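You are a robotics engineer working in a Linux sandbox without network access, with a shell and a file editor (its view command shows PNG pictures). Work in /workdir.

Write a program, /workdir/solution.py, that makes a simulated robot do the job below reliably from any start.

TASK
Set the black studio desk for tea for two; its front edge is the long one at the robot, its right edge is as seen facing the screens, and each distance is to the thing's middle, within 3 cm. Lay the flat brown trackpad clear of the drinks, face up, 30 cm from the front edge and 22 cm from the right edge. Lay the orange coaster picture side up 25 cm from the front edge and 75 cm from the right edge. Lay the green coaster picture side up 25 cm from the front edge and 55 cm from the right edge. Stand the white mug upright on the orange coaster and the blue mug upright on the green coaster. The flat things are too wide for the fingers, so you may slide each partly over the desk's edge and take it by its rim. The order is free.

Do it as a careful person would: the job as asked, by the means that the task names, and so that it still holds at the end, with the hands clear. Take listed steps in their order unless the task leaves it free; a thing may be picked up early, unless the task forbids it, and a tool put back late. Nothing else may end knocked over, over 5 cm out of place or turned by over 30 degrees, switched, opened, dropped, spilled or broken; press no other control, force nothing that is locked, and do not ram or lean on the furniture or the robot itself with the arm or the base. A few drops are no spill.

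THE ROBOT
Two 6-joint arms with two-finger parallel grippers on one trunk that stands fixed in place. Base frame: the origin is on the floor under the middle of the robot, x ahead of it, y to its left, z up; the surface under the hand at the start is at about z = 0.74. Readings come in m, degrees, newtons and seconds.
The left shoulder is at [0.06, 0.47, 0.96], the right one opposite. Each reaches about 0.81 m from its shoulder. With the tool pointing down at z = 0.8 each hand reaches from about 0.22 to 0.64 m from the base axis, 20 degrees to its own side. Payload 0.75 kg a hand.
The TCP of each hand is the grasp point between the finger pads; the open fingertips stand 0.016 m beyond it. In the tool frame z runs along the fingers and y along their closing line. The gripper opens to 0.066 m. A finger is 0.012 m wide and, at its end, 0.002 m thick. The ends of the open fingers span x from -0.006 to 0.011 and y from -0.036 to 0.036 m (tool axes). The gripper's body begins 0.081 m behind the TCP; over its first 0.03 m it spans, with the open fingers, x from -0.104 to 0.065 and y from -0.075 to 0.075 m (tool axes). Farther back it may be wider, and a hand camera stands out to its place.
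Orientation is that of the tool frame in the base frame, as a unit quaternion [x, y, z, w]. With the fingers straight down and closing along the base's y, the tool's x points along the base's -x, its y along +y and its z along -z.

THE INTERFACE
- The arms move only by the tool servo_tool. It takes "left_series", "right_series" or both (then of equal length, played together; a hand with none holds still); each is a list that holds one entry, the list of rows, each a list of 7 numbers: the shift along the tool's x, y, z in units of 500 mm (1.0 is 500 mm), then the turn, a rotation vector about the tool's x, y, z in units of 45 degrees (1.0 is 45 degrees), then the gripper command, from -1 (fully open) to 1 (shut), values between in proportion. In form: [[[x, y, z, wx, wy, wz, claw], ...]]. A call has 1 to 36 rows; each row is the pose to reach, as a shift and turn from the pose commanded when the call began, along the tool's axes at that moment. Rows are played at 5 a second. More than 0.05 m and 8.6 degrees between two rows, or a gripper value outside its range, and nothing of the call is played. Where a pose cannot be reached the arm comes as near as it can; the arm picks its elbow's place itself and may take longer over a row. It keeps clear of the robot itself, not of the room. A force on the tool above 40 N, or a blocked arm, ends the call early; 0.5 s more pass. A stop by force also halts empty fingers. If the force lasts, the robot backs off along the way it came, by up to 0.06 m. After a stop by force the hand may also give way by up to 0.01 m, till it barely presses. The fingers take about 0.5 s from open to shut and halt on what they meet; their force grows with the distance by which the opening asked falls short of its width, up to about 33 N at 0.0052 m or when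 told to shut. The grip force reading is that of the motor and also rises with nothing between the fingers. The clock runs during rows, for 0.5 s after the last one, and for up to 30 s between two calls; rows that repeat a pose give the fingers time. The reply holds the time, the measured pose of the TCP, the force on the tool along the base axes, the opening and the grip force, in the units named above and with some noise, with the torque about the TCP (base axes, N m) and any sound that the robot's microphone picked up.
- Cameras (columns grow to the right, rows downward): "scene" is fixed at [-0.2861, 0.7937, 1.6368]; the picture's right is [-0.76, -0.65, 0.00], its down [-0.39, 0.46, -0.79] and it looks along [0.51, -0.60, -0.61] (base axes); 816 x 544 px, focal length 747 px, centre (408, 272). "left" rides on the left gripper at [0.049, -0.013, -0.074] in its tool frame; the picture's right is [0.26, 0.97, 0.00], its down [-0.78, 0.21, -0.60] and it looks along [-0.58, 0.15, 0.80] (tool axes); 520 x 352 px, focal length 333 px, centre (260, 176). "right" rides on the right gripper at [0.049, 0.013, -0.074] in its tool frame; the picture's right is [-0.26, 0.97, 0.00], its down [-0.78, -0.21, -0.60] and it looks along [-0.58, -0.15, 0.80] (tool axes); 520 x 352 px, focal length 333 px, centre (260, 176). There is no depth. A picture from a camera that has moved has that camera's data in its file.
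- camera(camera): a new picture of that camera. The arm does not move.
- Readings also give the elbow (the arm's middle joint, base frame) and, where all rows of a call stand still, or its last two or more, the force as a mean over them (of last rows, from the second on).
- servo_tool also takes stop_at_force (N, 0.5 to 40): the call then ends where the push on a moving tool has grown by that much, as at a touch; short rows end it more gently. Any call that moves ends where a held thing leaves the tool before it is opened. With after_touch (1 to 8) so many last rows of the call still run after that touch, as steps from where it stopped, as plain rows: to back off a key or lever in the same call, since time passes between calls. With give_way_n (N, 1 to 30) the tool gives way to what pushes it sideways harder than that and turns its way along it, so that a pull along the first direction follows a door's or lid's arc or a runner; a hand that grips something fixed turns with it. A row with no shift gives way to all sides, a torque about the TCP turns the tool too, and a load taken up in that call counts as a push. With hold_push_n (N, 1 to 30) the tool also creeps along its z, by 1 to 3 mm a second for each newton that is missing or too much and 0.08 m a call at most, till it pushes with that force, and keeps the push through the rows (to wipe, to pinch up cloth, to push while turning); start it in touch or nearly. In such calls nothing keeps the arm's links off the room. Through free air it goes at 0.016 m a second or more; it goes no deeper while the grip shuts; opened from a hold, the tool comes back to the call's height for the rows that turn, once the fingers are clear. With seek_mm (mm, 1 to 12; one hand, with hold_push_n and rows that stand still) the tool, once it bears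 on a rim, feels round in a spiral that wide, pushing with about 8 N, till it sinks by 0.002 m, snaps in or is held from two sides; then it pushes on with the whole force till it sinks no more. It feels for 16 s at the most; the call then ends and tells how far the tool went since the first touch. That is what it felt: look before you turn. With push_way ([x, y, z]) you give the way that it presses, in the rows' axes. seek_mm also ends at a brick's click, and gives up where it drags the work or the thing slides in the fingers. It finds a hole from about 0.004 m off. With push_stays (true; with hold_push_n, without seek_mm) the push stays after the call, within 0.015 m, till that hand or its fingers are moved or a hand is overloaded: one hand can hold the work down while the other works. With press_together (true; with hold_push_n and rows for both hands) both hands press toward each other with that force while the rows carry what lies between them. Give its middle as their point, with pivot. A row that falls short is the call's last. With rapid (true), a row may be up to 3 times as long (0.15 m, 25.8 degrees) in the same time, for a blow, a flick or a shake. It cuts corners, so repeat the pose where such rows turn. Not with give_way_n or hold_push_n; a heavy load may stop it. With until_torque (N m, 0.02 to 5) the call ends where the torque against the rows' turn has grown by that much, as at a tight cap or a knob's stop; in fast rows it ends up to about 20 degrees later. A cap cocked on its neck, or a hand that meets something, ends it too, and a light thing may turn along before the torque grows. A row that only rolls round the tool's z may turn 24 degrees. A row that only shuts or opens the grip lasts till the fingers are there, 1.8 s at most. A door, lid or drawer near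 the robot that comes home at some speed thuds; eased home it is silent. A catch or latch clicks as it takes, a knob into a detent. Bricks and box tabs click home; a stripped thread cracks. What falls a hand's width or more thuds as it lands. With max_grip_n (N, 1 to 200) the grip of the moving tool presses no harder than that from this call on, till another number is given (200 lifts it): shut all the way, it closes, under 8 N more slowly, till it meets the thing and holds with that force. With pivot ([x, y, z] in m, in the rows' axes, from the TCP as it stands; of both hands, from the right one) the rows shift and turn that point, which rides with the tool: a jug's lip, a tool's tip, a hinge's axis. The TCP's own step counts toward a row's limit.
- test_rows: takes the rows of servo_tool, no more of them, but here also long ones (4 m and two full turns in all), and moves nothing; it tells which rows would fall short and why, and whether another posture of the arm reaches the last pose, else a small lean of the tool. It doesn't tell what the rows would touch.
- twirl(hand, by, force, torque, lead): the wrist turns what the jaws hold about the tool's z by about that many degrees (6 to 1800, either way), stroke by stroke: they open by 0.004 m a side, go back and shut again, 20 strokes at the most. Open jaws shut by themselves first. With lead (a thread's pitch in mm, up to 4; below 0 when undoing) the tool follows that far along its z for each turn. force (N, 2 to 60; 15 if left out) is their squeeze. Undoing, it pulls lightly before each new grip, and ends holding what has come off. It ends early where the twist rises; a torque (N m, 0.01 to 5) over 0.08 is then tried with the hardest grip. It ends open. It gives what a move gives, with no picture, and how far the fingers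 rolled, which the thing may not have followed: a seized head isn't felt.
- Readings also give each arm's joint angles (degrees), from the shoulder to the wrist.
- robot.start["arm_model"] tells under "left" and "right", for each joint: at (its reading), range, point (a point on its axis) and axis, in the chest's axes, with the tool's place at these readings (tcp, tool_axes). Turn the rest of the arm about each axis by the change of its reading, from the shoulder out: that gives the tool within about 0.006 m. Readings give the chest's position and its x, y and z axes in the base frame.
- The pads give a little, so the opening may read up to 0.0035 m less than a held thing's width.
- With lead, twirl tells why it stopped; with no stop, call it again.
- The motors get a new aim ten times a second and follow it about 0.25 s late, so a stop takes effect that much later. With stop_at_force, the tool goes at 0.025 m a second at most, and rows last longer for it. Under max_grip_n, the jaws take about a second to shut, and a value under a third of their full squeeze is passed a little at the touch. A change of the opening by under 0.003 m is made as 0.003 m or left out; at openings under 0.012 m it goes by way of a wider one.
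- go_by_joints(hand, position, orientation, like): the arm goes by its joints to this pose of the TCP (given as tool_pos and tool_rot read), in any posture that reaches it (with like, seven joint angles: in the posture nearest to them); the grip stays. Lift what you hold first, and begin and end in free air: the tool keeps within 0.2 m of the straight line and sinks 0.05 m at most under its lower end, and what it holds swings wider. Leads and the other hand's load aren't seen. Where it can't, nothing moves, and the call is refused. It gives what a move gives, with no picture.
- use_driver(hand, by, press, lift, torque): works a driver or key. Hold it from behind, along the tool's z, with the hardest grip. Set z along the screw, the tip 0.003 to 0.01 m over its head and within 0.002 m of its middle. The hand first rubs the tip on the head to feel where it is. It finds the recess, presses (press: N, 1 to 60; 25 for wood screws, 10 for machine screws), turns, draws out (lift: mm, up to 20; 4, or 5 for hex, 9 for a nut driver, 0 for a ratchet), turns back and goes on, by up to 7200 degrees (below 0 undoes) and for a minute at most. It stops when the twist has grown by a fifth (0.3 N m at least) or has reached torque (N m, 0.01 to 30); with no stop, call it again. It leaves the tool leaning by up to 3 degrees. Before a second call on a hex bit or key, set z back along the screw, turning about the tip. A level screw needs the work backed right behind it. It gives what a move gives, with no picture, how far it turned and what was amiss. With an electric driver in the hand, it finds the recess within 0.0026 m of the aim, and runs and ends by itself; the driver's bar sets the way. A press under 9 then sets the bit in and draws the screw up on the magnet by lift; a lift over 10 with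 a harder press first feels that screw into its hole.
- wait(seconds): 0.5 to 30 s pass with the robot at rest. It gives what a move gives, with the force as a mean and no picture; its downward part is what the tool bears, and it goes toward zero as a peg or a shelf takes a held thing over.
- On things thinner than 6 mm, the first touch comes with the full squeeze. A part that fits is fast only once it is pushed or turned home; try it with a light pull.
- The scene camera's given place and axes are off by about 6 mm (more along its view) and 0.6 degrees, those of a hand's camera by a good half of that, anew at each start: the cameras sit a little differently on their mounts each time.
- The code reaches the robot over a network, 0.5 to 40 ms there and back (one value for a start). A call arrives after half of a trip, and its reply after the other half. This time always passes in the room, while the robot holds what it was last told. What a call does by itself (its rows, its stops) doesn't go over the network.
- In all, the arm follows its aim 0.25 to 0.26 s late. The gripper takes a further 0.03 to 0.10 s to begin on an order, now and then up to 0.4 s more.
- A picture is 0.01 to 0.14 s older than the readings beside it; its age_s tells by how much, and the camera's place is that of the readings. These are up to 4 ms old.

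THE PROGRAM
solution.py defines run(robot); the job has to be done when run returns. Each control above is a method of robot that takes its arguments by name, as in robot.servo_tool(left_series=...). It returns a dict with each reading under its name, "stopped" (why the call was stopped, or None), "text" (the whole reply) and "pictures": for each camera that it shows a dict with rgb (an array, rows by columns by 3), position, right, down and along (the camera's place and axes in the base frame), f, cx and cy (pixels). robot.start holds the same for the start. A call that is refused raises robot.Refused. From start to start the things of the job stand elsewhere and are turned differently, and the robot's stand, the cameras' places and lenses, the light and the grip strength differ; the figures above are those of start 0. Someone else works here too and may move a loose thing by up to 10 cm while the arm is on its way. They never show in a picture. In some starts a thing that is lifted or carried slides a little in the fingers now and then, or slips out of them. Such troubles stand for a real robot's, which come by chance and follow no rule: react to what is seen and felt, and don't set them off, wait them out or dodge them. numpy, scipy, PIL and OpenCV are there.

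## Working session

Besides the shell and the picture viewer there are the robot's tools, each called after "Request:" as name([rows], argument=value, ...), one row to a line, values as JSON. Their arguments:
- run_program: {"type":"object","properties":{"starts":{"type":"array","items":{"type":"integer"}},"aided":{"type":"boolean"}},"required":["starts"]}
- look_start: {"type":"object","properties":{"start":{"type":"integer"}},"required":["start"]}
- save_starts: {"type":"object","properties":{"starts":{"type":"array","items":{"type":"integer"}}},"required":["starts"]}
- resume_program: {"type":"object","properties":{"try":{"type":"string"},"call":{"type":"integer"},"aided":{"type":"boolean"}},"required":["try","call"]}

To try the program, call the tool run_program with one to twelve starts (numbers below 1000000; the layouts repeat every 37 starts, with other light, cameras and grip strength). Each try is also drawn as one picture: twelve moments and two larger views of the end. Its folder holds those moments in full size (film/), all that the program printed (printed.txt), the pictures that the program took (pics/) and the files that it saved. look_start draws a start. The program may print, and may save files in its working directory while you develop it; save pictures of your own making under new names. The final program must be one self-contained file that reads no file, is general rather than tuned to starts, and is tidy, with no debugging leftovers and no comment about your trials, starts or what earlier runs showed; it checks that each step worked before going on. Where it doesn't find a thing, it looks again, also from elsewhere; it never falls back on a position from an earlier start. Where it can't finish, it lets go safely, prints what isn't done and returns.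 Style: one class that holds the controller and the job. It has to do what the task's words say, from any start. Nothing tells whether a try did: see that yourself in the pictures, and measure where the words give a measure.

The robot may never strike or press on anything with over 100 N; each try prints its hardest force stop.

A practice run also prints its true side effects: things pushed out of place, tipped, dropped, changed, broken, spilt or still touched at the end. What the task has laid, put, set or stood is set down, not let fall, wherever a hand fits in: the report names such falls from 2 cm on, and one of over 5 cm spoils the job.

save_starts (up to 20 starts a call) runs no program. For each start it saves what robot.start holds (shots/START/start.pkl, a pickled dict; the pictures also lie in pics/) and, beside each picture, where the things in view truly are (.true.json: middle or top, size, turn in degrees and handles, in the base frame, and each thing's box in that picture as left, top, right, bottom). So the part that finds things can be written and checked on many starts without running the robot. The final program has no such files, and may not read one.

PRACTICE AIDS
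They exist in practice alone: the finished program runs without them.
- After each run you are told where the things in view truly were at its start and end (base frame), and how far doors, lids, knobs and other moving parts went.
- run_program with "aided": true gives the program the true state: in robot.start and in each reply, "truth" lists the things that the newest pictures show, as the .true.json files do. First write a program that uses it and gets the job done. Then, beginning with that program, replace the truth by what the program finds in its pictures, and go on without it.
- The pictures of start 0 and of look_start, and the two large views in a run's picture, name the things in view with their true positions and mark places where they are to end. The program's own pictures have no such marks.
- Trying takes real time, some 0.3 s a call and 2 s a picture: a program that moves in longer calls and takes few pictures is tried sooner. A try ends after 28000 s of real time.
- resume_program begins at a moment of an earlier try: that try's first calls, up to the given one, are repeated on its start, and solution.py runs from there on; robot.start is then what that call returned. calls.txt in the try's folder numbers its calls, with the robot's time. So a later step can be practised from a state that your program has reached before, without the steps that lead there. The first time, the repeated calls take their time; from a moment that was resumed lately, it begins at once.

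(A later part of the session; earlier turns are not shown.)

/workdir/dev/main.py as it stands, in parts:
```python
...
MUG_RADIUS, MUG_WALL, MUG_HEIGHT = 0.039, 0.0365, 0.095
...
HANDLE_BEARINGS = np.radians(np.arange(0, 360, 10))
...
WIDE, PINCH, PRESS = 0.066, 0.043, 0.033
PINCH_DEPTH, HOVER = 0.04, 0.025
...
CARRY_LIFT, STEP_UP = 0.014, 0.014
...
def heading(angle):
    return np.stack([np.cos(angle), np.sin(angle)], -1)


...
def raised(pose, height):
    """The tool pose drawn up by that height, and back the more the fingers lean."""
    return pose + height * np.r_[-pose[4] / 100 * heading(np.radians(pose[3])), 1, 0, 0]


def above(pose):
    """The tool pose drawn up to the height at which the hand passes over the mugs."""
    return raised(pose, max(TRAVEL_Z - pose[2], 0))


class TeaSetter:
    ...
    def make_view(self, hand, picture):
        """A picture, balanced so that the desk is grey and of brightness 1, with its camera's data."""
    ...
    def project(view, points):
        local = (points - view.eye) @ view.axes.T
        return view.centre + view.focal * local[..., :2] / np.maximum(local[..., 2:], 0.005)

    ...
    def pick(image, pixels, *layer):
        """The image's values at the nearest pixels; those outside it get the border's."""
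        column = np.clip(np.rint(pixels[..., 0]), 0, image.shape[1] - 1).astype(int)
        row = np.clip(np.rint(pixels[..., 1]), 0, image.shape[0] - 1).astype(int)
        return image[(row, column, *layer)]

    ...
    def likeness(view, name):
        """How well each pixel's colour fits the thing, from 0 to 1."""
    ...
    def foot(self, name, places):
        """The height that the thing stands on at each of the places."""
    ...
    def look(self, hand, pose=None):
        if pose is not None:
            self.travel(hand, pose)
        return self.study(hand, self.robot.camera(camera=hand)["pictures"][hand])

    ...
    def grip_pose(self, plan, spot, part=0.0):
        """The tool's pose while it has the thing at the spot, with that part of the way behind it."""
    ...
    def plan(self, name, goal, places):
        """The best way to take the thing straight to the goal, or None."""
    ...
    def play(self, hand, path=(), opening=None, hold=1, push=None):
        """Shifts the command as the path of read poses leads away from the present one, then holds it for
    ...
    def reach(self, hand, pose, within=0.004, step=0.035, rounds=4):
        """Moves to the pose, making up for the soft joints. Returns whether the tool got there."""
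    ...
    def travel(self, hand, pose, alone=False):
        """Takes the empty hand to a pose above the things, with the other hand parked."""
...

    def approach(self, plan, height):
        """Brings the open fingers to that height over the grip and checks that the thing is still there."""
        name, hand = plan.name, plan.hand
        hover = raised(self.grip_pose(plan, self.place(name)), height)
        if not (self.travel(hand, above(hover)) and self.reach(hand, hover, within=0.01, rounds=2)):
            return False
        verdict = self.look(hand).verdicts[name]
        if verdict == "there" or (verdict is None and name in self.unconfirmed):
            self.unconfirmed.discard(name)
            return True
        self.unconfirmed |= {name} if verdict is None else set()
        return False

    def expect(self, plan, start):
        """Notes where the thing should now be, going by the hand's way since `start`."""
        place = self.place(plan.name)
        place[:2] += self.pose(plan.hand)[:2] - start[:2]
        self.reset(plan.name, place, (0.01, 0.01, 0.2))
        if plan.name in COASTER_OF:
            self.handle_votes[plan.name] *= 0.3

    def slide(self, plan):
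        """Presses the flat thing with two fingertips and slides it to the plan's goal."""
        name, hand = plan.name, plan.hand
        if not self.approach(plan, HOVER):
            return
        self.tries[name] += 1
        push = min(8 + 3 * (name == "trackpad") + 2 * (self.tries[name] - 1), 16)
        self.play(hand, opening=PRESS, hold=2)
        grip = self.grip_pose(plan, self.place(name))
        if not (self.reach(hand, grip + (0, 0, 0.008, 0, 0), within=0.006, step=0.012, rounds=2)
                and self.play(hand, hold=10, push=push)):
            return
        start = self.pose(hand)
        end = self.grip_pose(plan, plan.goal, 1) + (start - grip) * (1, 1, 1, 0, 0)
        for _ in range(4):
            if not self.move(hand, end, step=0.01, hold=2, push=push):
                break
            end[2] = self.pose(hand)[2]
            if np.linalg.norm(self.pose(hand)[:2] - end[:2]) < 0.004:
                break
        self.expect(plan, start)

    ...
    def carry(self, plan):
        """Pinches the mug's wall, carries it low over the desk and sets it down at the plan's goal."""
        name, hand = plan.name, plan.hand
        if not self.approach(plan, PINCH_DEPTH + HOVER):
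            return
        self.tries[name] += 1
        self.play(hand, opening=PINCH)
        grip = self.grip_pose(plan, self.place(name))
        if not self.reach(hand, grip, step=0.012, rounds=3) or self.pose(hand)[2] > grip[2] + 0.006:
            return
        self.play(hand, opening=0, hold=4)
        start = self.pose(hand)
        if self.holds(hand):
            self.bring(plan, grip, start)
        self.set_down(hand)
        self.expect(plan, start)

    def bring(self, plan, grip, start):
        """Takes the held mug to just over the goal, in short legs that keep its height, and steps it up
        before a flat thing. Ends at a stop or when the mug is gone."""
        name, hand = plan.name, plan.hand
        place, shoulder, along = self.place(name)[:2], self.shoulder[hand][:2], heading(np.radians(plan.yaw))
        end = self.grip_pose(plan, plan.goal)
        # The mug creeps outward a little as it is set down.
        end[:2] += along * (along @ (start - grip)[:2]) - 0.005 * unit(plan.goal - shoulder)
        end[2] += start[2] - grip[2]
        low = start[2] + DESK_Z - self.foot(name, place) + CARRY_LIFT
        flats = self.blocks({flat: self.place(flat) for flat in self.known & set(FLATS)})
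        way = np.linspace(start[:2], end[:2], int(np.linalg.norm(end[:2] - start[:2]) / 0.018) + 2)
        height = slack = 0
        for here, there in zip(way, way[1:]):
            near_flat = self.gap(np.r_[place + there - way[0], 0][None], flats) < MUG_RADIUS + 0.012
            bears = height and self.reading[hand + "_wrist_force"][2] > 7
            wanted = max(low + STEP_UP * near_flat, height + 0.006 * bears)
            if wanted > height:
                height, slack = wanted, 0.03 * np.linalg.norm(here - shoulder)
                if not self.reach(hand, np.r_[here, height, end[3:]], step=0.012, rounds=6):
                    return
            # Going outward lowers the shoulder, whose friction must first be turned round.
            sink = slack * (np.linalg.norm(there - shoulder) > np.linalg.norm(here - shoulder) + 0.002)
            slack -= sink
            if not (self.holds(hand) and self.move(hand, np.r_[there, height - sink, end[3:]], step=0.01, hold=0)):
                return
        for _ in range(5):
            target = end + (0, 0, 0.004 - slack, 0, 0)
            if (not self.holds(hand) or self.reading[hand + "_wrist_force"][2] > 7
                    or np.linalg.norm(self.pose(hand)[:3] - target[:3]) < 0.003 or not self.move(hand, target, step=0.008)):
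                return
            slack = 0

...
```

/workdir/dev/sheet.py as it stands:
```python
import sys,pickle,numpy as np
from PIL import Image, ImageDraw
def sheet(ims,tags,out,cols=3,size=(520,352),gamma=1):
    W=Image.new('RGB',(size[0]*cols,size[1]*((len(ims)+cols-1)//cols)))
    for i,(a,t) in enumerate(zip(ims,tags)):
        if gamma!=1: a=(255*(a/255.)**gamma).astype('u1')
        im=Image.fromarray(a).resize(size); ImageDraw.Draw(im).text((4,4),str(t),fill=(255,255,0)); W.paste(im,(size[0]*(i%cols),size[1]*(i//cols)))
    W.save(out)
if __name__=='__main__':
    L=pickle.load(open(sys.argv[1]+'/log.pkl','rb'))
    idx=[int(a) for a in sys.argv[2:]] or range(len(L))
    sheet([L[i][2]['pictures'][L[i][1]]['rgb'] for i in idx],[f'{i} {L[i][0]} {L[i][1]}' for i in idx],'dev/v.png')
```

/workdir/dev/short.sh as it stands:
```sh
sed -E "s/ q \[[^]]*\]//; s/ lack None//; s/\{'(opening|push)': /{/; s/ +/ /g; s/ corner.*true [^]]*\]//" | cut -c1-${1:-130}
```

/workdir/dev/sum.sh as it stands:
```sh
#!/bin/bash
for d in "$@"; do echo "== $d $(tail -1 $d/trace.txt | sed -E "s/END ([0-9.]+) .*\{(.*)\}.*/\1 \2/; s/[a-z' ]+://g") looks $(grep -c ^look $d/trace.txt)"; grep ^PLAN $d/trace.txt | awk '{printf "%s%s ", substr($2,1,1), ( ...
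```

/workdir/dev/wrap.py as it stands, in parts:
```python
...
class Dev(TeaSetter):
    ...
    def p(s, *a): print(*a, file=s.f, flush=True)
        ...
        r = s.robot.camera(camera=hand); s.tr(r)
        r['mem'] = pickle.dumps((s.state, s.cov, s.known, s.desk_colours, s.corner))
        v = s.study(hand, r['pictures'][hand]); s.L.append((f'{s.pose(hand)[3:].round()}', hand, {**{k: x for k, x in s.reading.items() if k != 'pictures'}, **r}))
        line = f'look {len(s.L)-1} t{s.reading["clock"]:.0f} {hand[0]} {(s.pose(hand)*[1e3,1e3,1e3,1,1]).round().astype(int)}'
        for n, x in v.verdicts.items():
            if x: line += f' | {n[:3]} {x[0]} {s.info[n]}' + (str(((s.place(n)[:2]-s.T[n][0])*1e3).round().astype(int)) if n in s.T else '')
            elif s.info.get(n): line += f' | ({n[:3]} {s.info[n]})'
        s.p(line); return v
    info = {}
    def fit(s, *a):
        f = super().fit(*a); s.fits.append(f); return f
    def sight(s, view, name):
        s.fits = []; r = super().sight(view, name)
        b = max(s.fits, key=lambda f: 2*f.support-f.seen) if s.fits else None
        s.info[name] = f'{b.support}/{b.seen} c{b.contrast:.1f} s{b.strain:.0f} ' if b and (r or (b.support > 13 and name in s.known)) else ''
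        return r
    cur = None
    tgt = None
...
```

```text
truly, at the start (base frame, m): trackpad middle [0.375, -0.339, 0.744], turned -93.0 degrees; studio desk top top [0.655, 0.04, 0.74], turned -90.0 degrees; printed coaster middle [0.348, 0.112, 0.743], turned 89.0 degrees; printed coaster middle [0.35, -0.074, 0.743], turned 162.0 degrees; mug middle [0.614, 0.35, 0.787], turned -121.0 degrees; mug middle [0.604, -0.204, 0.787], turned 66.0 degrees; stream alerts knob middle [0.352, 0.31, 0.779], turned to 135.0 degrees (shut 0.0, open 270.0); stream music knob middle [0.402, 0.31, 0.779], turned to 135.0 degrees (shut 0.0, open 270.0); stream game knob middle [0.352, 0.36, 0.779], turned to 135.0 degrees (shut 0.0, open 270.0); stream voice knob middle [0.402, 0.36, 0.779], turned to 0.0 degrees (shut 0.0, open 270.0); stream outro button middle [0.339, 0.422, 0.773], slid to -0.0 (shut 0.0, open 0.003); stream break button middle [0.37, 0.422, 0.773], slid to -0.0 (shut 0.0, open 0.003); stream controller middle [0.372, 0.415, 0.755], turned -90.0 degrees; backup drive plug middle [0.8, -0.198, 0.79], turned 82.0 degrees; backup start button middle [0.844, -0.407, 0.889], slid to -0.0 (shut 0.0, open 0.003); stream intro button middle [0.339, 0.458, 0.773], slid to -0.0 (shut 0.0, open 0.003)
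truly, at the end (base frame, m): trackpad middle [0.6, -0.377, 0.744], turned -92.0 degrees; studio desk top top [0.655, 0.04, 0.74], turned -90.0 degrees; printed coaster middle [0.555, 0.141, 0.743], turned 89.0 degrees; printed coaster middle [0.554, -0.05, 0.743], turned 163.0 degrees; mug middle [0.537, 0.124, 0.793], turned -127.0 degrees; mug middle [0.563, -0.035, 0.793], turned 60.0 degrees; stream game knob middle [0.352, 0.36, 0.779], turned to 135.0 degrees (shut 0.0, open 270.0); stream outro button middle [0.339, 0.422, 0.773], slid to -0.0 (shut 0.0, open 0.003); stream alerts knob middle [0.352, 0.31, 0.779], turned to 135.0 degrees (shut 0.0, open 270.0); stream break button middle [0.37, 0.422, 0.773], slid to -0.0 (shut 0.0, open 0.003); stream intro button middle [0.339, 0.458, 0.773], slid to -0.0 (shut 0.0, open 0.003); stream voice knob middle [0.402, 0.36, 0.779], turned to 0.0 degrees (shut 0.0, open 270.0); stream screen button middle [0.37, 0.458, 0.773], slid to -0.0 (shut 0.0, open 0.003); stream music knob middle [0.402, 0.31, 0.779], turned to 135.0 degrees (shut 0.0, open 270.0); stream clip button middle [0.339, 0.494, 0.773], slid to -0.0 (shut 0.0, open 0.003); stream controller middle [0.372, 0.415, 0.755], turned -90.0 degrees
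truly, parts that move: stream alerts knob turns from 0 (shut) to 270 (open) degrees: 135 at the start, 135 to 135 on the way, 135 at the end; stream music knob turns from 0 (shut) to 270 (open) degrees: 135 at the start, 135 to 135 on the way, 135 at the end; stream game knob turns from 0 (shut) to 270 (open) degrees: 135 at the start, 135 to 135 on the way, 135 at the end; stream voice knob turns from 0 (shut) to 270 (open) degrees: 0 at the start, 0 to 0 on the way, 0 at the end; stream outro button slides from 0 (shut) to 3 (open) mm: -0 at the start, -0 to -0 on the way, -0 at the end; stream break button slides from 0 (shut) to 3 (open) mm: -0 at the start, -0 to -0 on the way, -0 at the end; backup start button slides from 0 (shut) to 3 (open) mm: -0 at the start, -0 to -0 on the way, -0 at the end; stream intro button slides from 0 (shut) to 3 (open) mm: -0 at the start, -0 to -0 on the way, -0 at the end
Done: the trackpad is 0.5 cm from its place.
Done: the orange coaster is 1.0 cm from its place.
Done: the green coaster is 0.1 cm from its place.
Done: the white mug is 0.5 cm from its place.
Done: the blue mug is 0.2 cm from its place.

start 67: the program ran to its end; ended at 214 s after 148 calls; force stops 0; side effects: none; picture: runs/013_start67/film.png
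truly, at the start (base frame, m): trackpad middle [0.416, -0.244, 0.744], turned -93.0 degrees; studio desk top top [0.605, 0.14, 0.74], turned -90.0 degrees; printed coaster middle [0.311, 0.216, 0.743], turned -93.0 degrees; printed coaster middle [0.295, 0.053, 0.743], turned -86.0 degrees; mug middle [0.513, 0.445, 0.787], turned 139.0 degrees; mug middle [0.544, -0.113, 0.787], turned 90.0 degrees; stream music knob middle [0.352, 0.41, 0.779], turned to 135.0 degrees (shut 0.0, open 270.0); stream alerts knob middle [0.302, 0.41, 0.779], turned to 135.0 degrees (shut 0.0, open 270.0); stream voice knob middle [0.352, 0.46, 0.779], turned to 0.0 degrees (shut 0.0, open 270.0); stream game knob middle [0.302, 0.46, 0.779], turned to 135.0 degrees (shut 0.0, open 270.0); space bar middle [0.69, 0.15, 0.753], slid to -0.0 (shut 0.0, open 0.003); stream break button middle [0.32, 0.522, 0.773], slid to -0.0 (shut 0.0, open 0.003); stream controller middle [0.322, 0.515, 0.755], turned -90.0 degrees; typing key v middle [0.711, 0.182, 0.753], slid to -0.0 (shut 0.0, open 0.002); mixer main fader middle [0.71, 0.365, 0.85], slid to -0.0 (shut 0.0, open 0.06); typing key c middle [0.711, 0.204, 0.753], slid to -0.0 (shut 0.0, open 0.002)
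truly, at the end (base frame, m): trackpad middle [0.555, -0.277, 0.744], turned -92.0 degrees; studio desk top top [0.605, 0.14, 0.74], turned -90.0 degrees; printed coaster middle [0.504, 0.25, 0.743], turned -94.0 degrees; printed coaster middle [0.501, 0.049, 0.743], turned -86.0 degrees; mug middle [0.484, 0.265, 0.793], turned 141.0 degrees; mug middle [0.501, 0.068, 0.793], turned 88.0 degrees; stream alerts knob middle [0.302, 0.41, 0.779], turned to 135.0 degrees (shut 0.0, open 270.0); stream music knob middle [0.352, 0.41, 0.779], turned to 135.0 degrees (shut 0.0, open 270.0); stream game knob middle [0.302, 0.46, 0.779], turned to 135.0 degrees (shut 0.0, open 270.0); stream voice knob middle [0.352, 0.46, 0.779], turned to 0.0 degrees (shut 0.0, open 270.0); stream outro button middle [0.289, 0.522, 0.773], slid to -0.0 (shut 0.0, open 0.003); stream break button middle [0.32, 0.522, 0.773], slid to -0.0 (shut 0.0, open 0.003); stream controller middle [0.322, 0.515, 0.755], turned -90.0 degrees; stream intro button middle [0.289, 0.558, 0.773], slid to -0.0 (shut 0.0, open 0.003); stream screen button middle [0.32, 0.558, 0.773], slid to -0.0 (shut 0.0, open 0.003); stream clip button middle [0.289, 0.594, 0.773], slid to -0.0 (shut 0.0, open 0.003)
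truly, parts that move: stream music knob turns from 0 (shut) to 270 (open) degrees: 135 at the start, 135 to 135 on the way, 135 at the end; stream alerts knob turns from 0 (shut) to 270 (open) degrees: 135 at the start, 135 to 135 on the way, 135 at the end; stream voice knob turns from 0 (shut) to 270 (open) degrees: 0 at the start, 0 to 0 on the way, 0 at the end; stream game knob turns from 0 (shut) to 270 (open) degrees: 135 at the start, 135 to 135 on the way, 135 at the end; space bar slides from 0 (shut) to 3 (open) mm: -0 at the start, -0 to -0 on the way, -0 at the end; stream break button slides from 0 (shut) to 3 (open) mm: -0 at the start, -0 to -0 on the way, -0 at the end; typing key v slides from 0 (shut) to 2 (open) mm: -0 at the start, -0 to -0 on the way, -0 at the end; mixer main fader slides from 0 (shut) to 60 (open) mm: -0 at the start, -0 to -0 on the way, -0 at the end
Done: the trackpad is 0.9 cm from its place.
Done: the orange coaster is 0.4 cm from its place.
Done: the green coaster is 0.1 cm from its place.
Done: the white mug is 0.7 cm from its place.
Done: the blue mug is 0.3 cm from its place.

start 69: the program ran to its end; ended at 260 s after 180 calls; force stops 0; side effects: none; picture: runs/013_start69/film.png
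truly, at the start (base frame, m): trackpad middle [0.389, -0.282, 0.744], turned -93.0 degrees; studio desk top top [0.655, 0.09, 0.74], turned -90.0 degrees; printed coaster middle [0.368, 0.133, 0.743], turned 168.0 degrees; printed coaster middle [0.422, 0.005, 0.743], turned -99.0 degrees; mug middle [0.53, 0.49, 0.787], turned 40.0 degrees; mug middle [0.595, -0.173, 0.787], turned 10.0 degrees; stream alerts knob middle [0.352, 0.36, 0.779], turned to 135.0 degrees (shut 0.0, open 270.0); stream music knob middle [0.402, 0.36, 0.779], turned to 135.0 degrees (shut 0.0, open 270.0); stream game knob middle [0.352, 0.41, 0.779], turned to 135.0 degrees (shut 0.0, open 270.0); stream voice knob middle [0.402, 0.41, 0.779], turned to 0.0 degrees (shut 0.0, open 270.0); stream break button middle [0.37, 0.472, 0.773], slid to -0.0 (shut 0.0, open 0.003); stream outro button middle [0.339, 0.472, 0.773], slid to -0.0 (shut 0.0, open 0.003); stream controller middle [0.372, 0.465, 0.755], turned -90.0 degrees; stream screen button middle [0.37, 0.508, 0.773], slid to -0.0 (shut 0.0, open 0.003); stream intro button middle [0.339, 0.508, 0.773], slid to -0.0 (shut 0.0, open 0.003); stream camera button middle [0.37, 0.544, 0.773], slid to -0.0 (shut 0.0, open 0.003)
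truly, at the end (base frame, m): trackpad middle [0.602, -0.328, 0.744], turned -92.0 degrees; studio desk top top [0.655, 0.09, 0.74], turned -90.0 degrees; printed coaster middle [0.553, 0.196, 0.743], turned 167.0 degrees; printed coaster middle [0.552, -0.003, 0.743], turned -99.0 degrees; mug middle [0.564, 0.212, 0.793], turned 45.0 degrees; mug middle [0.565, -0.005, 0.793], turned -13.0 degrees; stream alerts knob middle [0.352, 0.36, 0.779], turned to 135.0 degrees (shut 0.0, open 270.0); stream game knob middle [0.352, 0.41, 0.779], turned to 135.0 degrees (shut 0.0, open 270.0); stream outro button middle [0.339, 0.472, 0.773], slid to -0.0 (shut 0.0, open 0.003); stream music knob middle [0.402, 0.36, 0.779], turned to 135.0 degrees (shut 0.0, open 270.0); stream voice knob middle [0.402, 0.41, 0.779], turned to 0.0 degrees (shut 0.0, open 270.0); stream break button middle [0.37, 0.472, 0.773], slid to -0.0 (shut 0.0, open 0.003); stream intro button middle [0.339, 0.508, 0.773], slid to -0.0 (shut 0.0, open 0.003); stream screen button middle [0.37, 0.508, 0.773], slid to -0.0 (shut 0.0, open 0.003); stream controller middle [0.372, 0.465, 0.755], turned -90.0 degrees; stream clip button middle [0.339, 0.544, 0.773], slid to -0.0 (shut 0.0, open 0.003)
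truly, parts that move: stream alerts knob turns from 0 (shut) to 270 (open) degrees: 135 at the start, 135 to 135 on the way, 135 at the end; stream music knob turns from 0 (shut) to 270 (open) degrees: 135 at the start, 135 to 135 on the way, 135 at the end; stream game knob turns from 0 (shut) to 270 (open) degrees: 135 at the start, 135 to 135 on the way, 135 at the end; stream voice knob turns from 0 (shut) to 270 (open) degrees: 0 at the start, 0 to 0 on the way, 0 at the end; stream break button slides from 0 (shut) to 3 (open) mm: -0 at the start, -0 to -0 on the way, -0 at the end; stream outro button slides from 0 (shut) to 3 (open) mm: -0 at the start, -0 to -0 on the way, -0 at the end; stream screen button slides from 0 (shut) to 3 (open) mm: -0 at the start, -0 to -0 on the way, -0 at the end; stream intro button slides from 0 (shut) to 3 (open) mm: -0 at the start, -0 to -0 on the way, -0 at the end
Done: the trackpad is 0.5 cm from its place.
Done: the orange coaster is 0.5 cm from its place.
Done: the green coaster is 0.3 cm from its place.
Done: the white mug is 0.4 cm from its place.
Done: the blue mug is 0.4 cm from its place.
```

```bash
cd /workdir; python3 dev/carry.py runs/013_*; dev/sum.sh runs/013_start61 runs/013_start69 runs/013_start55; awk '/^PLAN blue/{n++} n>=1' runs/013_start61/trace.txt | dev/short.sh 150 | head -48
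```

```text
013_start54: ol0F25 gl5F26 wl5(top 30 slip 7 tilt 4 F26) br35(top 26 slip 6 tilt 4 F28) tr0F23
013_start55: ol0F26 ol15F27 gr5F25 wl10(top 30 slip 6 tilt 3 F30) br25(top 32 slip 1 tilt 7 F30) tr0F24
013_start56: ol0F21 ol5F26 gl10F26 wl10(top 32 slip 4 tilt 2 F26) br35(top 36 slip 1 tilt 5 F29) tr0F22
013_start59: ol0F25 gl10F28 br15(top 32 slip 3 tilt 3 F28) tr0F27 wl15(top 30 slip 2 tilt 3 F28)
013_start61: ol0F21 gl10F23 wl0(top 29 slip 4 tilt 3 F18) br20(top 35 slip 0 tilt 15 F28) br25(top 29 slip 3 tilt 12 F36) br20(top 31 slip 2 tilt 7 F28) tr0F24
013_start62: ol0F22 gr0F30 wl10(top 30 slip 4 tilt 3 F25) br25(top 27 slip 3 tilt 2 F31) tr0F24
013_start63: ol0F25 gr0F23 wl5(top 30 slip 4 tilt 2 F22) br15(top 45 slip 4 tilt 3 F27) tr0F27
013_start64: ol0F24 gr5F21 wl15(top 29 slip 4 tilt 4 F23) br15(top 25 slip 3 tilt 2 F26) tr0F25
013_start65: ol0F26 gl5F26 wl5(top 31 slip 2 tilt 2 F25) br35(top 30 slip 2 tilt 3 F32) tr0F20
013_start66: ol0F23 gr0F27 wl10(top 32 slip 8 tilt 4 F24) br25(top 31 slip 3 tilt 2 F30) tr0F25
013_start67: ol0F24 gl0F27 wl0(top 32 slip 2 tilt 3 F24) br35(top 35 slip 2 tilt 3 F29) tr0F23
013_start69: ol0F15 ol0F23 gl10F25 wl5(top 31 slip 4 tilt 3 F21) br30(top 27 slip 5 tilt 9 F33) br35(top 27 slip 4 tilt 2 F39) tr0F24
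== runs/013_start61 328.6 1, 1, 1, 1, 3 looks 32
oL gL wL bR bR bR tR 
== runs/013_start69 259.5 1, 1, 1, 1, 2 looks 31
oL oL gL wL bR bR tR 
== runs/013_start55 238.3 1, 1, 1, 1, 1 looks 29
oL oL gR wL bR tR 
PLAN blue mug right yaw 13 leans (20, 20) off [ 8.4 -35.5] cost 1.7 from [ 453.8 -145. ] to [497.3 -2.6] handle [ 0. 10.]
 mv r [ 449 -179 892 13 20] lack [ 1 -5 13] F [14 12 -3] w 0.066 [ 454 -145] (1.0, 0, 0.74) 
 mv r [ 458 -182 892 13 20] lack [ -2 0 -13] F [4 5 4] w 0.066 [ 454 -145] (1.0, 0, 0.74) 
 mv r [ 457 -183 884 13 20] lack [-1 1 -5] F [2 0 7] w 0.066 [ 454 -145] (1.0, 0, 0.74) 
look 17 t136 r [ 456 -182 884 13 20] | blu t 15/15 c-0.0 s0 [0 0]
 mv r {0.043} [ 457 -182 883 13 20] F [2 2 5] w 0.0431 [ 454 -145] (1.0, 0, 0.74) 
 mv r [ 465 -179 812 13 20] lack [3 0 1] F [-9 -6 5] w 0.0431 [ 461 -232] (-4.0, 15, 0.728) 
 mv r {0} [ 468 -181 815 13 20] F [-10 -9 6] w 0.0059 [ 468 -218] (8.0, 8, 0.734) 
 mv r [ 465 -183 814 13 20] lack [ 4 2 14] F [-3 -3 -4] w 0.0047 [ 467 -220] (11.0, 5, 0.737) 
 mv r [ 465 -182 819 13 20] lack [ 4 1 10] F [ -2 -2 -10] w 0.0043 [ 467 -218] (11.0, 4, 0.742) 
 mv r [ 467 -180 825 13 20] lack [ 2 -1 4] F [ 1 1 -13] w 0.0043 [ 469 -217] (11.0, 4, 0.747) 
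 mv r [ 468 -180 828 13 20] lack [ 1 -1 0] F [ -1 1 -13] w 0.0043 [ 470 -216] (11.0, 4, 0.751) 
 mv r [ 478 -166 834 13 20] lack [ -5 1 -21] F [-11 -9 0] w 0.0043 [ 481 -202] (11.0, 2, 0.759) 
 mv r [ 478 -148 828 13 20] lack [-1 -1 1] F [-13 -12 -1] w 0.0043 [ 482 -184] (11.0, 2, 0.753) 
 mv r [ 475 -152 827 13 20] lack [ 2 2 15] F [-2 -2 -8] w 0.0043 [ 478 -188] (11.0, 3, 0.751) 
 mv r [ 476 -151 834 13 20] lack [1 1 9] F [ 1 0 -13] w 0.0043 [ 479 -188] (11.0, 4, 0.757) 
 mv r [ 477 -150 843 13 20] lack [ 0 0 -1] F [ 0 -1 -12] w 0.0043 [ 480 -187] (11.0, 4, 0.766) 
 mv r [ 485 -132 850 13 20] lack [ -4 -2 -24] F [-14 -13 -1] w 0.0043 [ 489 -167] (11.0, 2, 0.775) 
 mv r [ 486 -118 843 13 20] lack [0 0 0] F [-14 -14 -2] w 0.0043 [ 490 -154] (11.0, 2, 0.768) 
 mv r [ 491 -103 842 13 20] lack [0 0 1] F [-14 -15 -1] w 0.0043 [ 495 -139] (11.0, 2, 0.767) 
 mv r [495 -86 842 13 20] lack [ 0 -1 0] F [-14 -17 -1] w 0.0043 [ 499 -122] (11.0, 3, 0.768) 
 mv r [501 -72 842 13 20] lack [-1 1 0] F [-16 -17 -2] w 0.0043 [ 504 -108] (11.0, 3, 0.768) 
 mv r [504 -56 843 13 20] lack [0 0 0] F [-17 -19 -3] w 0.0043 [509 -92] (11.0, 3, 0.768) 
 mv r [509 -41 842 13 20] lack [0 0 1] F [-18 -21 -3] w 0.0043 [513 -76] (11.0, 3, 0.768) 
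 mv r [510 -37 829 13 20] lack [-2 -3 -4] F [4 3 2] w 0.0043 [515 -73] (11.0, 2, 0.754) 
 mv r [508 -40 820 13 20] lack [1 0 5] F [7 7 3] w 0.0043 [512 -76] (11.0, 3, 0.746) 
 mv r [508 -40 820 13 20] lack [1 0 5] F [ 4 4 -2] w 0.0043 [512 -76] (11.0, 3, 0.745) 
 mv r [507 -42 820 13 20] lack [2 2 5] F [-13 -13 -6] w 0.0043 [510 -78] (11.0, 3, 0.745) 
 mv r [509 -40 829 13 20] lack [-1 -1 -5] F [-15 -18 -4] w 0.0043 [513 -75] (11.0, 3, 0.755) 
 mv r {4} [512 -35 819 13 20] F [2 3 8] w 0.0043 [517 -71] (11.0, 2, 0.745) 
 mv r {4} [512 -35 820 13 20] F [0 1 6] w 0.0043 [517 -70] (12.0, 2, 0.745) 
 mv r {0.043} [512 -36 820 13 20] F [-12 -12 -1] w 0.0434 [518 -77] (11.0, 7, 0.738) 
 mv r [517 -31 868 13 26] F [12 14 -4] w 0.0434 [518 -77] (11.0, 7, 0.738) 
 mv r [508 -35 906 13 26] lack [0 2 4] F [ 3 4 -7] w 0.0434 [518 -77] (11.0, 7, 0.738) 
 mv r {0.066} [508 -35 907 13 26] F [ 0 0 -8] w 0.066 [518 -77] (11.0, 7, 0.738) 
look 18 t174 r [411 -55 946 47 5] | (whi 21/24 c0.1 s0 ) | ora t 19/19 c0.9 s0 [-5 0]
look 19 t177 r [283 31 963 2 25] | blu m 34/43 c1.0 s0 [ 6 -1] | whi t 12/12 c0.9 s0 [-4 1] | gre t 47/50 c0.5 s0 [-5 1] | ora t 27/27 c0.9 s0 [-6 0]
PLAN blue mug right yaw 5 leans (25, 25) off [-3.4 36.3] cost 5.3 from [524. -77.7] to [326. -2.] handle [ 0. 10. 20. 130. 140. 150. 160. 170. 180. 19
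 mv r [502 -43 907 5 25] lack [ 3 0 -2] F [-16 -16 -1] w 0.066 [518 -77] (11.0, 7, 0.738) 
 mv r [511 -42 879 5 25] lack [1 0 0] F [-17 -18 0] w 0.066 [518 -77] (11.0, 7, 0.738) 
look 20 t201 r [510 -41 880 5 25] | blu t 22/34 c0.6 s0 [ 4 -3]
 mv r {0.043} [511 -40 880 5 25] F [-14 -16 0] w 0.0431 [518 -77] (11.0, 7, 0.738) 
 mv r [528 -42 813 5 25] lack [-2 0 1] F [-18 -18 3] w 0.0431 [518 -77] (11.0, 7, 0.738) 
 mv r {0} [530 -42 813 5 25] F [-11 -12 4] w 0.0043 [534 -80] (30.0, 10, 0.739) 
 mv r [525 -47 814 5 25] lack [ 4 4 27] F [-5 -5 -8] w 0.004 [530 -85] (31.0, 10, 0.74) 
 mv r [531 -42 843 5 25] lack [-1 -1 -3] F [ -9 -10 -8] w 0.004 [535 -80] (30.0, 10, 0.769) 
 mv r [514 -37 832 5 25] lack [-1 0 9] F [23 26 -8] w 0.004 [518 -75] (31.0, 10, 0.759) 
 mv r [498 -29 842 5 25] lack [-2 -1 -1] F [20 24 -8] w 0.004 [503 -67] (31.0, 10, 0.768) 
```

```bash
cd /workdir && awk '/^PLAN blue/{n++} n>=1' runs/013_start69/trace.txt | dev/short.sh 150 | head -34; ls runs/013_start61/pics | head -40 | tr '\n' ' '; cat dev/rp.py | head -40
```

```text
PLAN blue mug right yaw 21 leans (30, 30) off [ 13.4 -34. ] cost 3.7 from [ 580. -176.6] to [550.4 -4.6] handle [10. 20.]
 mv r [ 575 -215 888 21 30] lack [ 1 -3 17] F [19 11 -2] w 0.066 [ 576 -176] (10.0, 0, 0.74) 
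 mv r [ 580 -217 892 21 30] lack [ 2 2 -11] F [-14 -6 0] w 0.066 [ 576 -176] (10.0, 0, 0.74) 
 mv r [ 583 -215 885 21 30] lack [ 0 1 -4] F [-17 -9 1] w 0.066 [ 576 -176] (10.0, 0, 0.74) 
look 19 t153 r [ 584 -216 885 21 30] | blu t 13/13 c0.0 s0 [4 0]
 mv r {0.043} [ 585 -215 885 21 30] F [-10 -5 2] w 0.0429 [ 576 -176] (10.0, 0, 0.74) 
 mv r [ 599 -208 815 21 30] lack [2 0 1] F [-16 -9 3] w 0.0429 [ 576 -176] (10.0, 0, 0.74) 
 mv r {0} [ 600 -207 815 21 30] F [-18 -9 4] w 0.0056 [ 582 -170] (0.0, 7, 0.738) 
 mv r [ 598 -208 815 21 30] lack [ 2 1 14] F [-13 -6 -4] w 0.0056 [ 580 -172] (0.0, 6, 0.739) 
 mv r [ 599 -208 821 21 30] lack [1 1 8] F [-9 -4 -9] w 0.0056 [ 581 -172] (0.0, 5, 0.744) 
 mv r [ 599 -208 823 21 30] lack [1 1 6] F [ -7 -2 -10] w 0.0046 [ 583 -172] (-2.0, 6, 0.743) 
 mv r [ 601 -208 828 21 30] lack [-1 1 1] F [ -5 -2 -11] w 0.0046 [ 586 -171] (-2.0, 6, 0.748) 
 mv r [ 601 -191 834 21 30] lack [ -4 1 -23] F [-18 -11 0] w 0.0046 [ 586 -154] (-2.0, 7, 0.753) 
 mv r [ 594 -173 831 21 30] lack [ 0 0 -2] F [-19 -11 -1] w 0.0046 [ 579 -136] (-2.0, 7, 0.749) 
 mv r [ 592 -156 828 21 30] lack [-1 -1 1] F [-20 -12 -1] w 0.0046 [ 577 -119] (-2.0, 8, 0.747) 
 mv r [ 588 -140 829 21 30] lack [-1 0 0] F [-20 -14 -1] w 0.0046 [ 574 -103] (-2.0, 8, 0.747) 
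 mv r [ 584 -142 827 21 30] lack [ 3 2 16] F [-9 -7 -7] w 0.0046 [ 570 -106] (-2.0, 6, 0.747) 
 mv r [ 586 -141 836 21 30] lack [1 1 7] F [ -4 -4 -10] w 0.0046 [ 571 -104] (-2.0, 6, 0.756) 
 mv r [ 587 -140 841 21 30] lack [0 0 2] F [ -7 -5 -11] w 0.0046 [ 572 -103] (-2.0, 6, 0.761) 
 mv r [ 587 -121 848 21 30] lack [ -3 -2 -24] F [-20 -14 -2] w 0.0046 [572 -84] (-2.0, 7, 0.767) 
 mv r [ 582 -107 844 21 30] lack [-2 0 -1] F [-20 -17 -2] w 0.0046 [567 -70] (-2.0, 8, 0.762) 
 mv r [577 -90 843 21 30] lack [0 0 0] F [-22 -18 -1] w 0.0046 [562 -53] (-2.0, 8, 0.762) 
 mv r [574 -73 843 21 30] lack [0 0 0] F [-22 -19 -2] w 0.0046 [559 -36] (-2.0, 8, 0.761) 
 mv r [570 -56 842 21 30] lack [0 0 1] F [-22 -22 -2] w 0.0046 [556 -19] (-2.0, 8, 0.761) 
 mv r [568 -39 844 21 30] lack [-1 0 -1] F [-24 -23 -2] w 0.0046 [554 -2] (-2.0, 8, 0.762) 
 mv r [570 -37 831 21 30] lack [-2 -2 -6] F [6 6 3] w 0.0046 [556 0] (-3.0, 8, 0.749) 
 mv r [569 -40 823 21 30] lack [-1 0 2] F [20 17 5] w 0.0046 [555 -2] (-3.0, 8, 0.742) 
 mv r {4} [569 -38 823 21 30] F [14 12 8] w 0.0046 [555 -1] (-3.0, 9, 0.742) 
 mv r {4} [569 -38 823 21 30] F [9 8 6] w 0.0046 [556 0] (-3.0, 9, 0.742) 
 mv r {0.043} [570 -38 823 21 30] F [0 1 0] w 0.0436 [561 0] (-17.0, 0, 0.746) 
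 mv r [574 -33 877 22 36] F [21 20 -3] w 0.0436 [561 0] (-17.0, 0, 0.746) 
 mv r [567 -38 911 22 36] lack [-2 2 -1] F [ 9 9 -4] w 0.0436 [561 0] (-17.0, 0, 0.746) 
 mv r {0.066} [567 -39 913 22 36] F [23 23 0] w 0.066 [561 0] (-17.0, 0, 0.746) 
look 20 t188 r [408 -45 948 28 15] | blu t 59/64 c1.0 s1 [ 2 -1] | gre t 42/42 c0.5 s0 [-1 -1]
000_left.json 000_left.png 000_right.json 000_right.png 000_scene.json 000_scene.png 004_left.json 004_left.png 006_left.json 006_left.png 009_left.json 009_left.png 012_right.json 012_right.png 015_right.json 015_right.png 018_right.json 018_right.png 020_right.json 020_right.png 024_left.json 024_left.png 028_left.json 028_left.png 041_left.json 041_left.png 043_left.json 043_left.png 047_left.json 047_left.png 060_left.json 060_left.png 062_left.json 062_left.png 066_left.json 066_left.png 093_left.json 093_left.png 096_right.json 096_right.png """replay: rp.py RUN idx:name ..."""
import sys,pickle,numpy as np,cv2
sys.path.insert(0,'dev')
from types import SimpleNamespace
import main as S,warnings; warnings.simplefilter('ignore')
from sheet import sheet
def replay(run,want,ims,tags):
    L=pickle.load(open(f'runs/{run}/log.pkl','rb')); s=int(run.split('start')[1])%37
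    st=pickle.load(open(f'shots/{s}/start.pkl','rb'))
    class R(S.TeaSetter):
        def fit(s,view,name,guess,like,mask):
            f=super().fit(view,name,guess,like,mask); s.fits.append(f); return f
        def sight(s,view,name):
            s.fits=[]; r=super().sight(view,name)
            if (s.i,name[0]) in want:
                im=s.rgb.copy(); mask=s.unhidden(view,name); im[mask==0]//=2; tag=f'{run[4:]} {s.i} {name} {r}'
                if s.fits:
                    f=max(s.fits,key=lambda f:2*f.support-f.seen); s.aim_view(view,f.state)
                    sh=s.shape(name,f.state[S.SLOT['sighting']][None],view.eye); px,n=(a[0] for a in s.normals(view,sh)); d=((sh.rim[0]-view.eye)@view.axes[2])[:,None]; gr=np.clip(.27/d,1,3); off,stg=s.snap(view,px,n*gr,2.5); o2,s2=s.snap(view,px,n*gr,4); mm=np.where((s2>.08)&(s.pick(mask,px)>0),o2*gr[:,0]*d[:,0]/.333*np.sign(((px-px.mean(0))*n).sum(1)),np.nan); tag+=' '+str([round(float(np.nanmedian(x)),1) for x in np.split(mm,[20,32,44])])+' z%.0f'%((view.eye[2]-view.read_eye[2])*1e3)
                    for q,o,g in zip(px,off,stg): cv2.circle(im,tuple(np.clip(q,-99,999).round().astype(int)),1,(0,255,0) if g>S.EDGE_FLOOR[name] and abs(o)<1.5 else (255,0,0),-1)
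                    tag+=f' {f.support}/{f.seen} c{f.contrast:.2f}'; s.aim_view(view,s.state)
                ims.append(im); tags.append(tag)
            return r
    c=R(SimpleNamespace(start=st))
    for i,(tag,cam,r) in enumerate(L[:max(i for i,_ in want)+1]):
        if 'mem' in r: c.state,c.cov,c.known,c.desk_colours,c.corner=pickle.loads(r['mem'])
        if 'mem' in r and i not in [j for j,_ in want]: continue
        c.i=i; c.reading=r; c.rgb=r['pictures'][cam]['rgb']; c.study(cam,r['pictures'][cam])
if __name__=='__main__':
    ims=[];tags=[]
    for a in sys.argv[1:]:
        run,*w=a.split(','); replay(run,[(int(x[:-1]),x[-1]) for x in w],ims,tags)
    sheet(ims,tags,'dev/v.png',cols=3); print(*tags,sep='\n')
```

```bash
cd /workdir && awk '/^PLAN blue/{n++} n>=1' runs/013_start69/trace.txt | dev/short.sh 150 | sed -n 34,40p; python3 dev/rp.py 013_start61,17b,20b 013_start69,19b 013_start54,13w 012_start53,17b,19b
```

```text
look 20 t188 r [408 -45 948 28 15] | blu t 59/64 c1.0 s1 [ 2 -1] | gre t 42/42 c0.5 s0 [-1 -1]
PLAN blue mug right yaw 58 leans (35, 35) off [-31. 19.2] cost 4.7 from [563.2 -0.9] to [548.8 -6. ] handle [ 0. 10. 20. 350.]
 mv r [518 0 917 58 35] lack [ 4 1 -12] F [-18 -16 0] w 0.066 [561 0] (-17.0, 0, 0.746) 
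 mv r [524 4 893 58 35] lack [0 0 0] F [-19 -17 0] w 0.066 [561 0] (-17.0, 0, 0.746) 
look 21 t192 r [523 6 895 58 35] | blu t 22/22 c0.0 s0 [2 0] | whi t 31/35 c0.7 s0 [2 0] | ora t 33/33 c0.9 s0 [-1 -3]
 mv r {0.043} [523 7 896 58 35] F [-10 -9 1] w 0.0429 [561 0] (-17.0, 0, 0.746) 
 mv r [536 22 828 58 35] lack [0 2 0] F [-22 -18 4] w 0.0429 [561 0] (-17.0, 0, 0.746) 
start61 17 blue mug there [0.1, nan, nan, -1.0] z-6 15/15 c-0.03
start61 20 blue mug there [0.4, 0.5, nan, 1.0] z-6 22/34 c0.60
start69 19 blue mug there [0.2, nan, nan, 0.2] z-2 13/13 c0.00
start54 13 white mug there [0.8, 0.2, 0.0, 0.4] z-1 62/64 c0.98
start53 17 blue mug None [0.0, 0.0, nan, nan] z6 6/19 c0.00
start53 19 blue mug there [0.4, 1.4, nan, -0.1] z6 14/20 c0.67
```

View /workdir/dev/v.png

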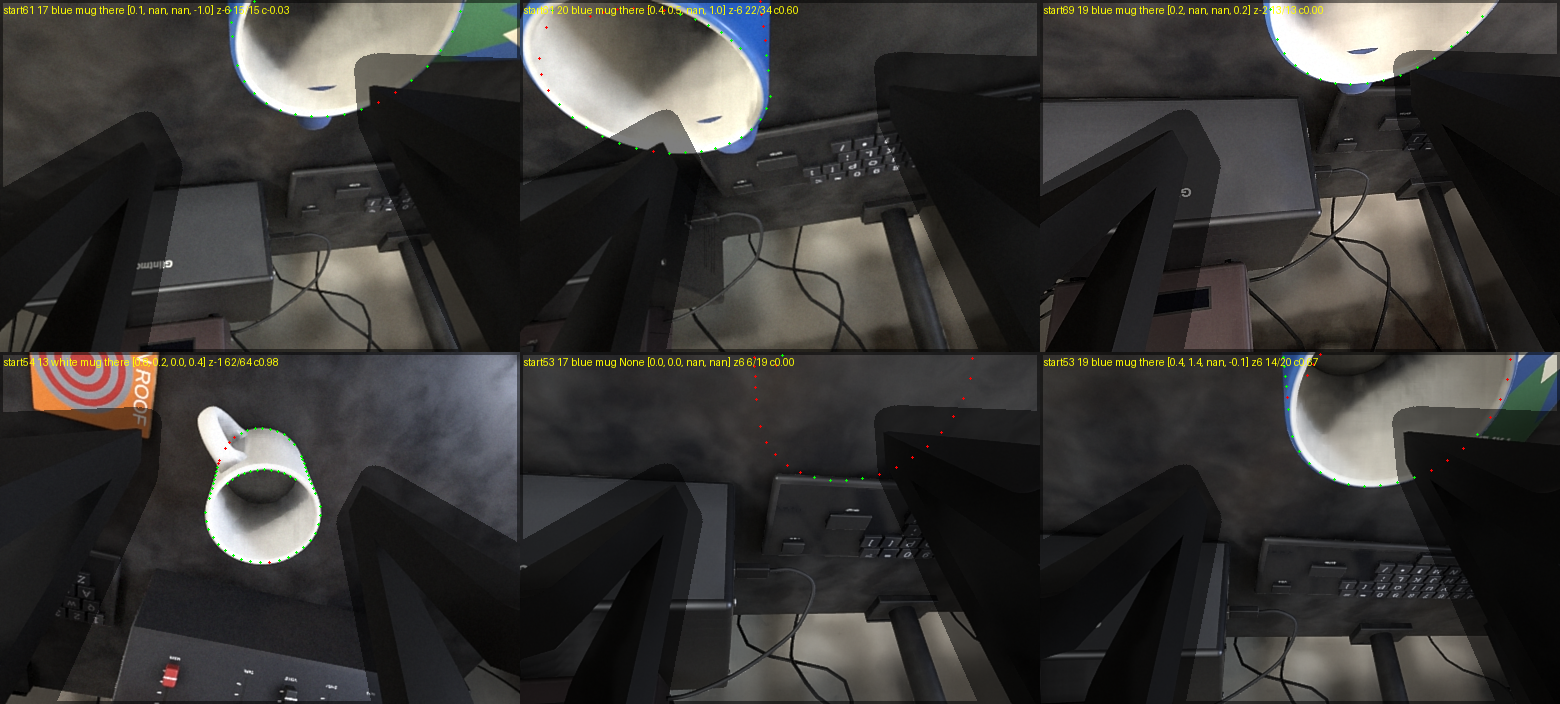

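```bash
cd /workdir && cp dev/main.py dev/main_v2.py && python3 - <<'E'
s=open('dev/main.py').read()
a=s.index('    def approach(self, plan, height):'); b=s.index('    def expect(self, plan, start):')
s=s[:a]+'''    def approach(self, plan, opening, heights):
        """Lowers the fingers to these heights over the grip, and checks at each that the thing is still
        there. A thing that is not made out is looked up anew once before it is taken on trust."""
        name, hand = plan.name, plan.hand
        hover = raised(self.grip_pose(plan, self.place(name)), heights[0])
        if not (self.travel(hand, above(hover)) and self.reach(hand, hover, within=0.01, rounds=2)):
            return False
        for height in heights:
            if height != heights[0]:
                pose = raised(self.grip_pose(plan, self.place(name)), height)
                self.play(hand, opening=opening, hold=2 * (self.opening[hand] != opening))
                if not self.reach(hand, pose, within=0.006 if height else 0.004, step=0.012, rounds=3):
                    return False
            verdict = self.look(hand).verdicts[name]
            if verdict == "moved":
                return False
            if verdict is None and name not in self.unconfirmed:
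                self.unconfirmed.add(name)
                return False
        self.unconfirmed.discard(name)
        return True

'''+s[b:]
s=s.replace('''        if not self.approach(plan, HOVER):
            return
        self.tries[name] += 1
        push = min(8 + 3 * (name == "trackpad") + 2 * (self.tries[name] - 1), 16)
        self.play(hand, opening=PRESS, hold=2)
        grip = self.grip_pose(plan, self.place(name))
        if not (self.reach(hand, grip + (0, 0, 0.008, 0, 0), within=0.006, step=0.012, rounds=2)
                and self.play(hand, hold=10, push=push)):
            return
''','''        if not self.approach(plan, PRESS, (HOVER, 0.008)):
            return
        push = min(8 + 3 * (name == "trackpad") + 2 * self.tries[name], 16)
        self.tries[name] += 1
        grip = self.grip_pose(plan, self.place(name))
        if not self.play(hand, hold=10, push=push):
            return
''')
s=s.replace('''        if not self.approach(plan, PINCH_DEPTH + HOVER):
            return
        self.tries[name] += 1
        self.play(hand, opening=PINCH)
        grip = self.grip_pose(plan, self.place(name))
        if not self.reach(hand, grip, step=0.012, rounds=3) or self.pose(hand)[2] > grip[2] + 0.006:
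            return
''','''        if not self.approach(plan, PINCH, (PINCH_DEPTH + HOVER, PINCH_DEPTH + 0.006, 0)):
            return
        self.tries[name] += 1
        grip = self.grip_pose(plan, self.place(name))
        if self.pose(hand)[2] > grip[2] + 0.008:
            return
''')
s=s.replace('''    def bring(self, plan, grip, start):''','''    def glance(self, hand):
        return self.make_view(hand, self.robot.camera(camera=hand)["pictures"][hand])

    def slippage(self, mug, held):
        """How far the mug has slid down in the fingers since the view `held`, going by its white inside."""
        place, drops = self.place(mug), np.arange(0, 0.03, 0.002)
        rings = place[:2] + np.vstack([radius * heading(HANDLE_BEARINGS) for radius in np.arange(0.026, 0.052, 0.002)])
        lip = np.c_[rings, np.full(len(rings), self.foot(mug, place) + MUG_HEIGHT)]
        pixels = self.project(held, lip - drops[:, None, None] * (0, 0, 1))
        seen = self.pick(held.open, pixels) * self.pick(held.open, pixels[0])
        before, now = (self.likeness(view, "white mug") for view in (held, self.glance(held.hand)))
        misfit = np.abs(self.pick(now, pixels) - self.pick(before, pixels[0]))
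        return drops[(((misfit * seen).sum(1) + 1) / (seen.sum(1) + 1)).argmin()]

    def bring(self, plan, grip, start):''')
s=s.replace('''        height = slack = 0
''','''        held = self.glance(hand)
        height = slack = slip = 0
''')
s=s.replace('''            wanted = max(low + STEP_UP * near_flat, height + 0.006 * bears)
            if wanted > height:
''','''            slip = self.slippage(name, held) if near_flat else slip
            wanted = max(low + max(STEP_UP, slip) * near_flat, height + 0.006 * bears)
            if wanted > height + 0.003:
''')
s=s.replace("target = end + (0, 0, 0.004 - slack, 0, 0)","target = end + (0, 0, max(slip, 0.004) - slack, 0, 0)")
open('dev/main.py','w').write(s)
w=open('dev/wrap.py').read()
w=w.replace("    info = {}\n","""    def slippage(s, mug, held):
        d = super().slippage(mug, held); s.p(f'   slip {d*1e3:.0f}'); return d
    info = {}
""")
open('dev/wrap.py','w').write(w)
E
sed -n '/    def play/,/return True/p' dev/main.py | head -12; cat dev/main.py dev/wrap.py > solution.py; python3 -c "import ast;ast.parse(open('solution.py').read())"
```

```text
    def play(self, hand, path=(), opening=None, hold=1, push=None):
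        """Shifts the command as the path of read poses leads away from the present one, then holds it for
        some rows. With `push` the tool finds its own height, bearing down with that force. Returns
        whether the rows ran through without a stop."""
        path = [(self.read_pose(hand)[0], self.commanded_axes[hand]), *path]
        path += [path[-1]] * hold
        self.opening[hand] = self.opening[hand] if opening is None else opening
        for first in range(0, len(path) - 1, 36):
            (origin, frame), *part = path[first:first + 37]
            rows = [[*(position - origin) @ frame / 0.5,
                     *Rotation.from_matrix(frame.T @ axes).as_rotvec() / np.radians(45),
                     1 - 2 * self.opening[hand] / WIDE] for position, axes in part]
```

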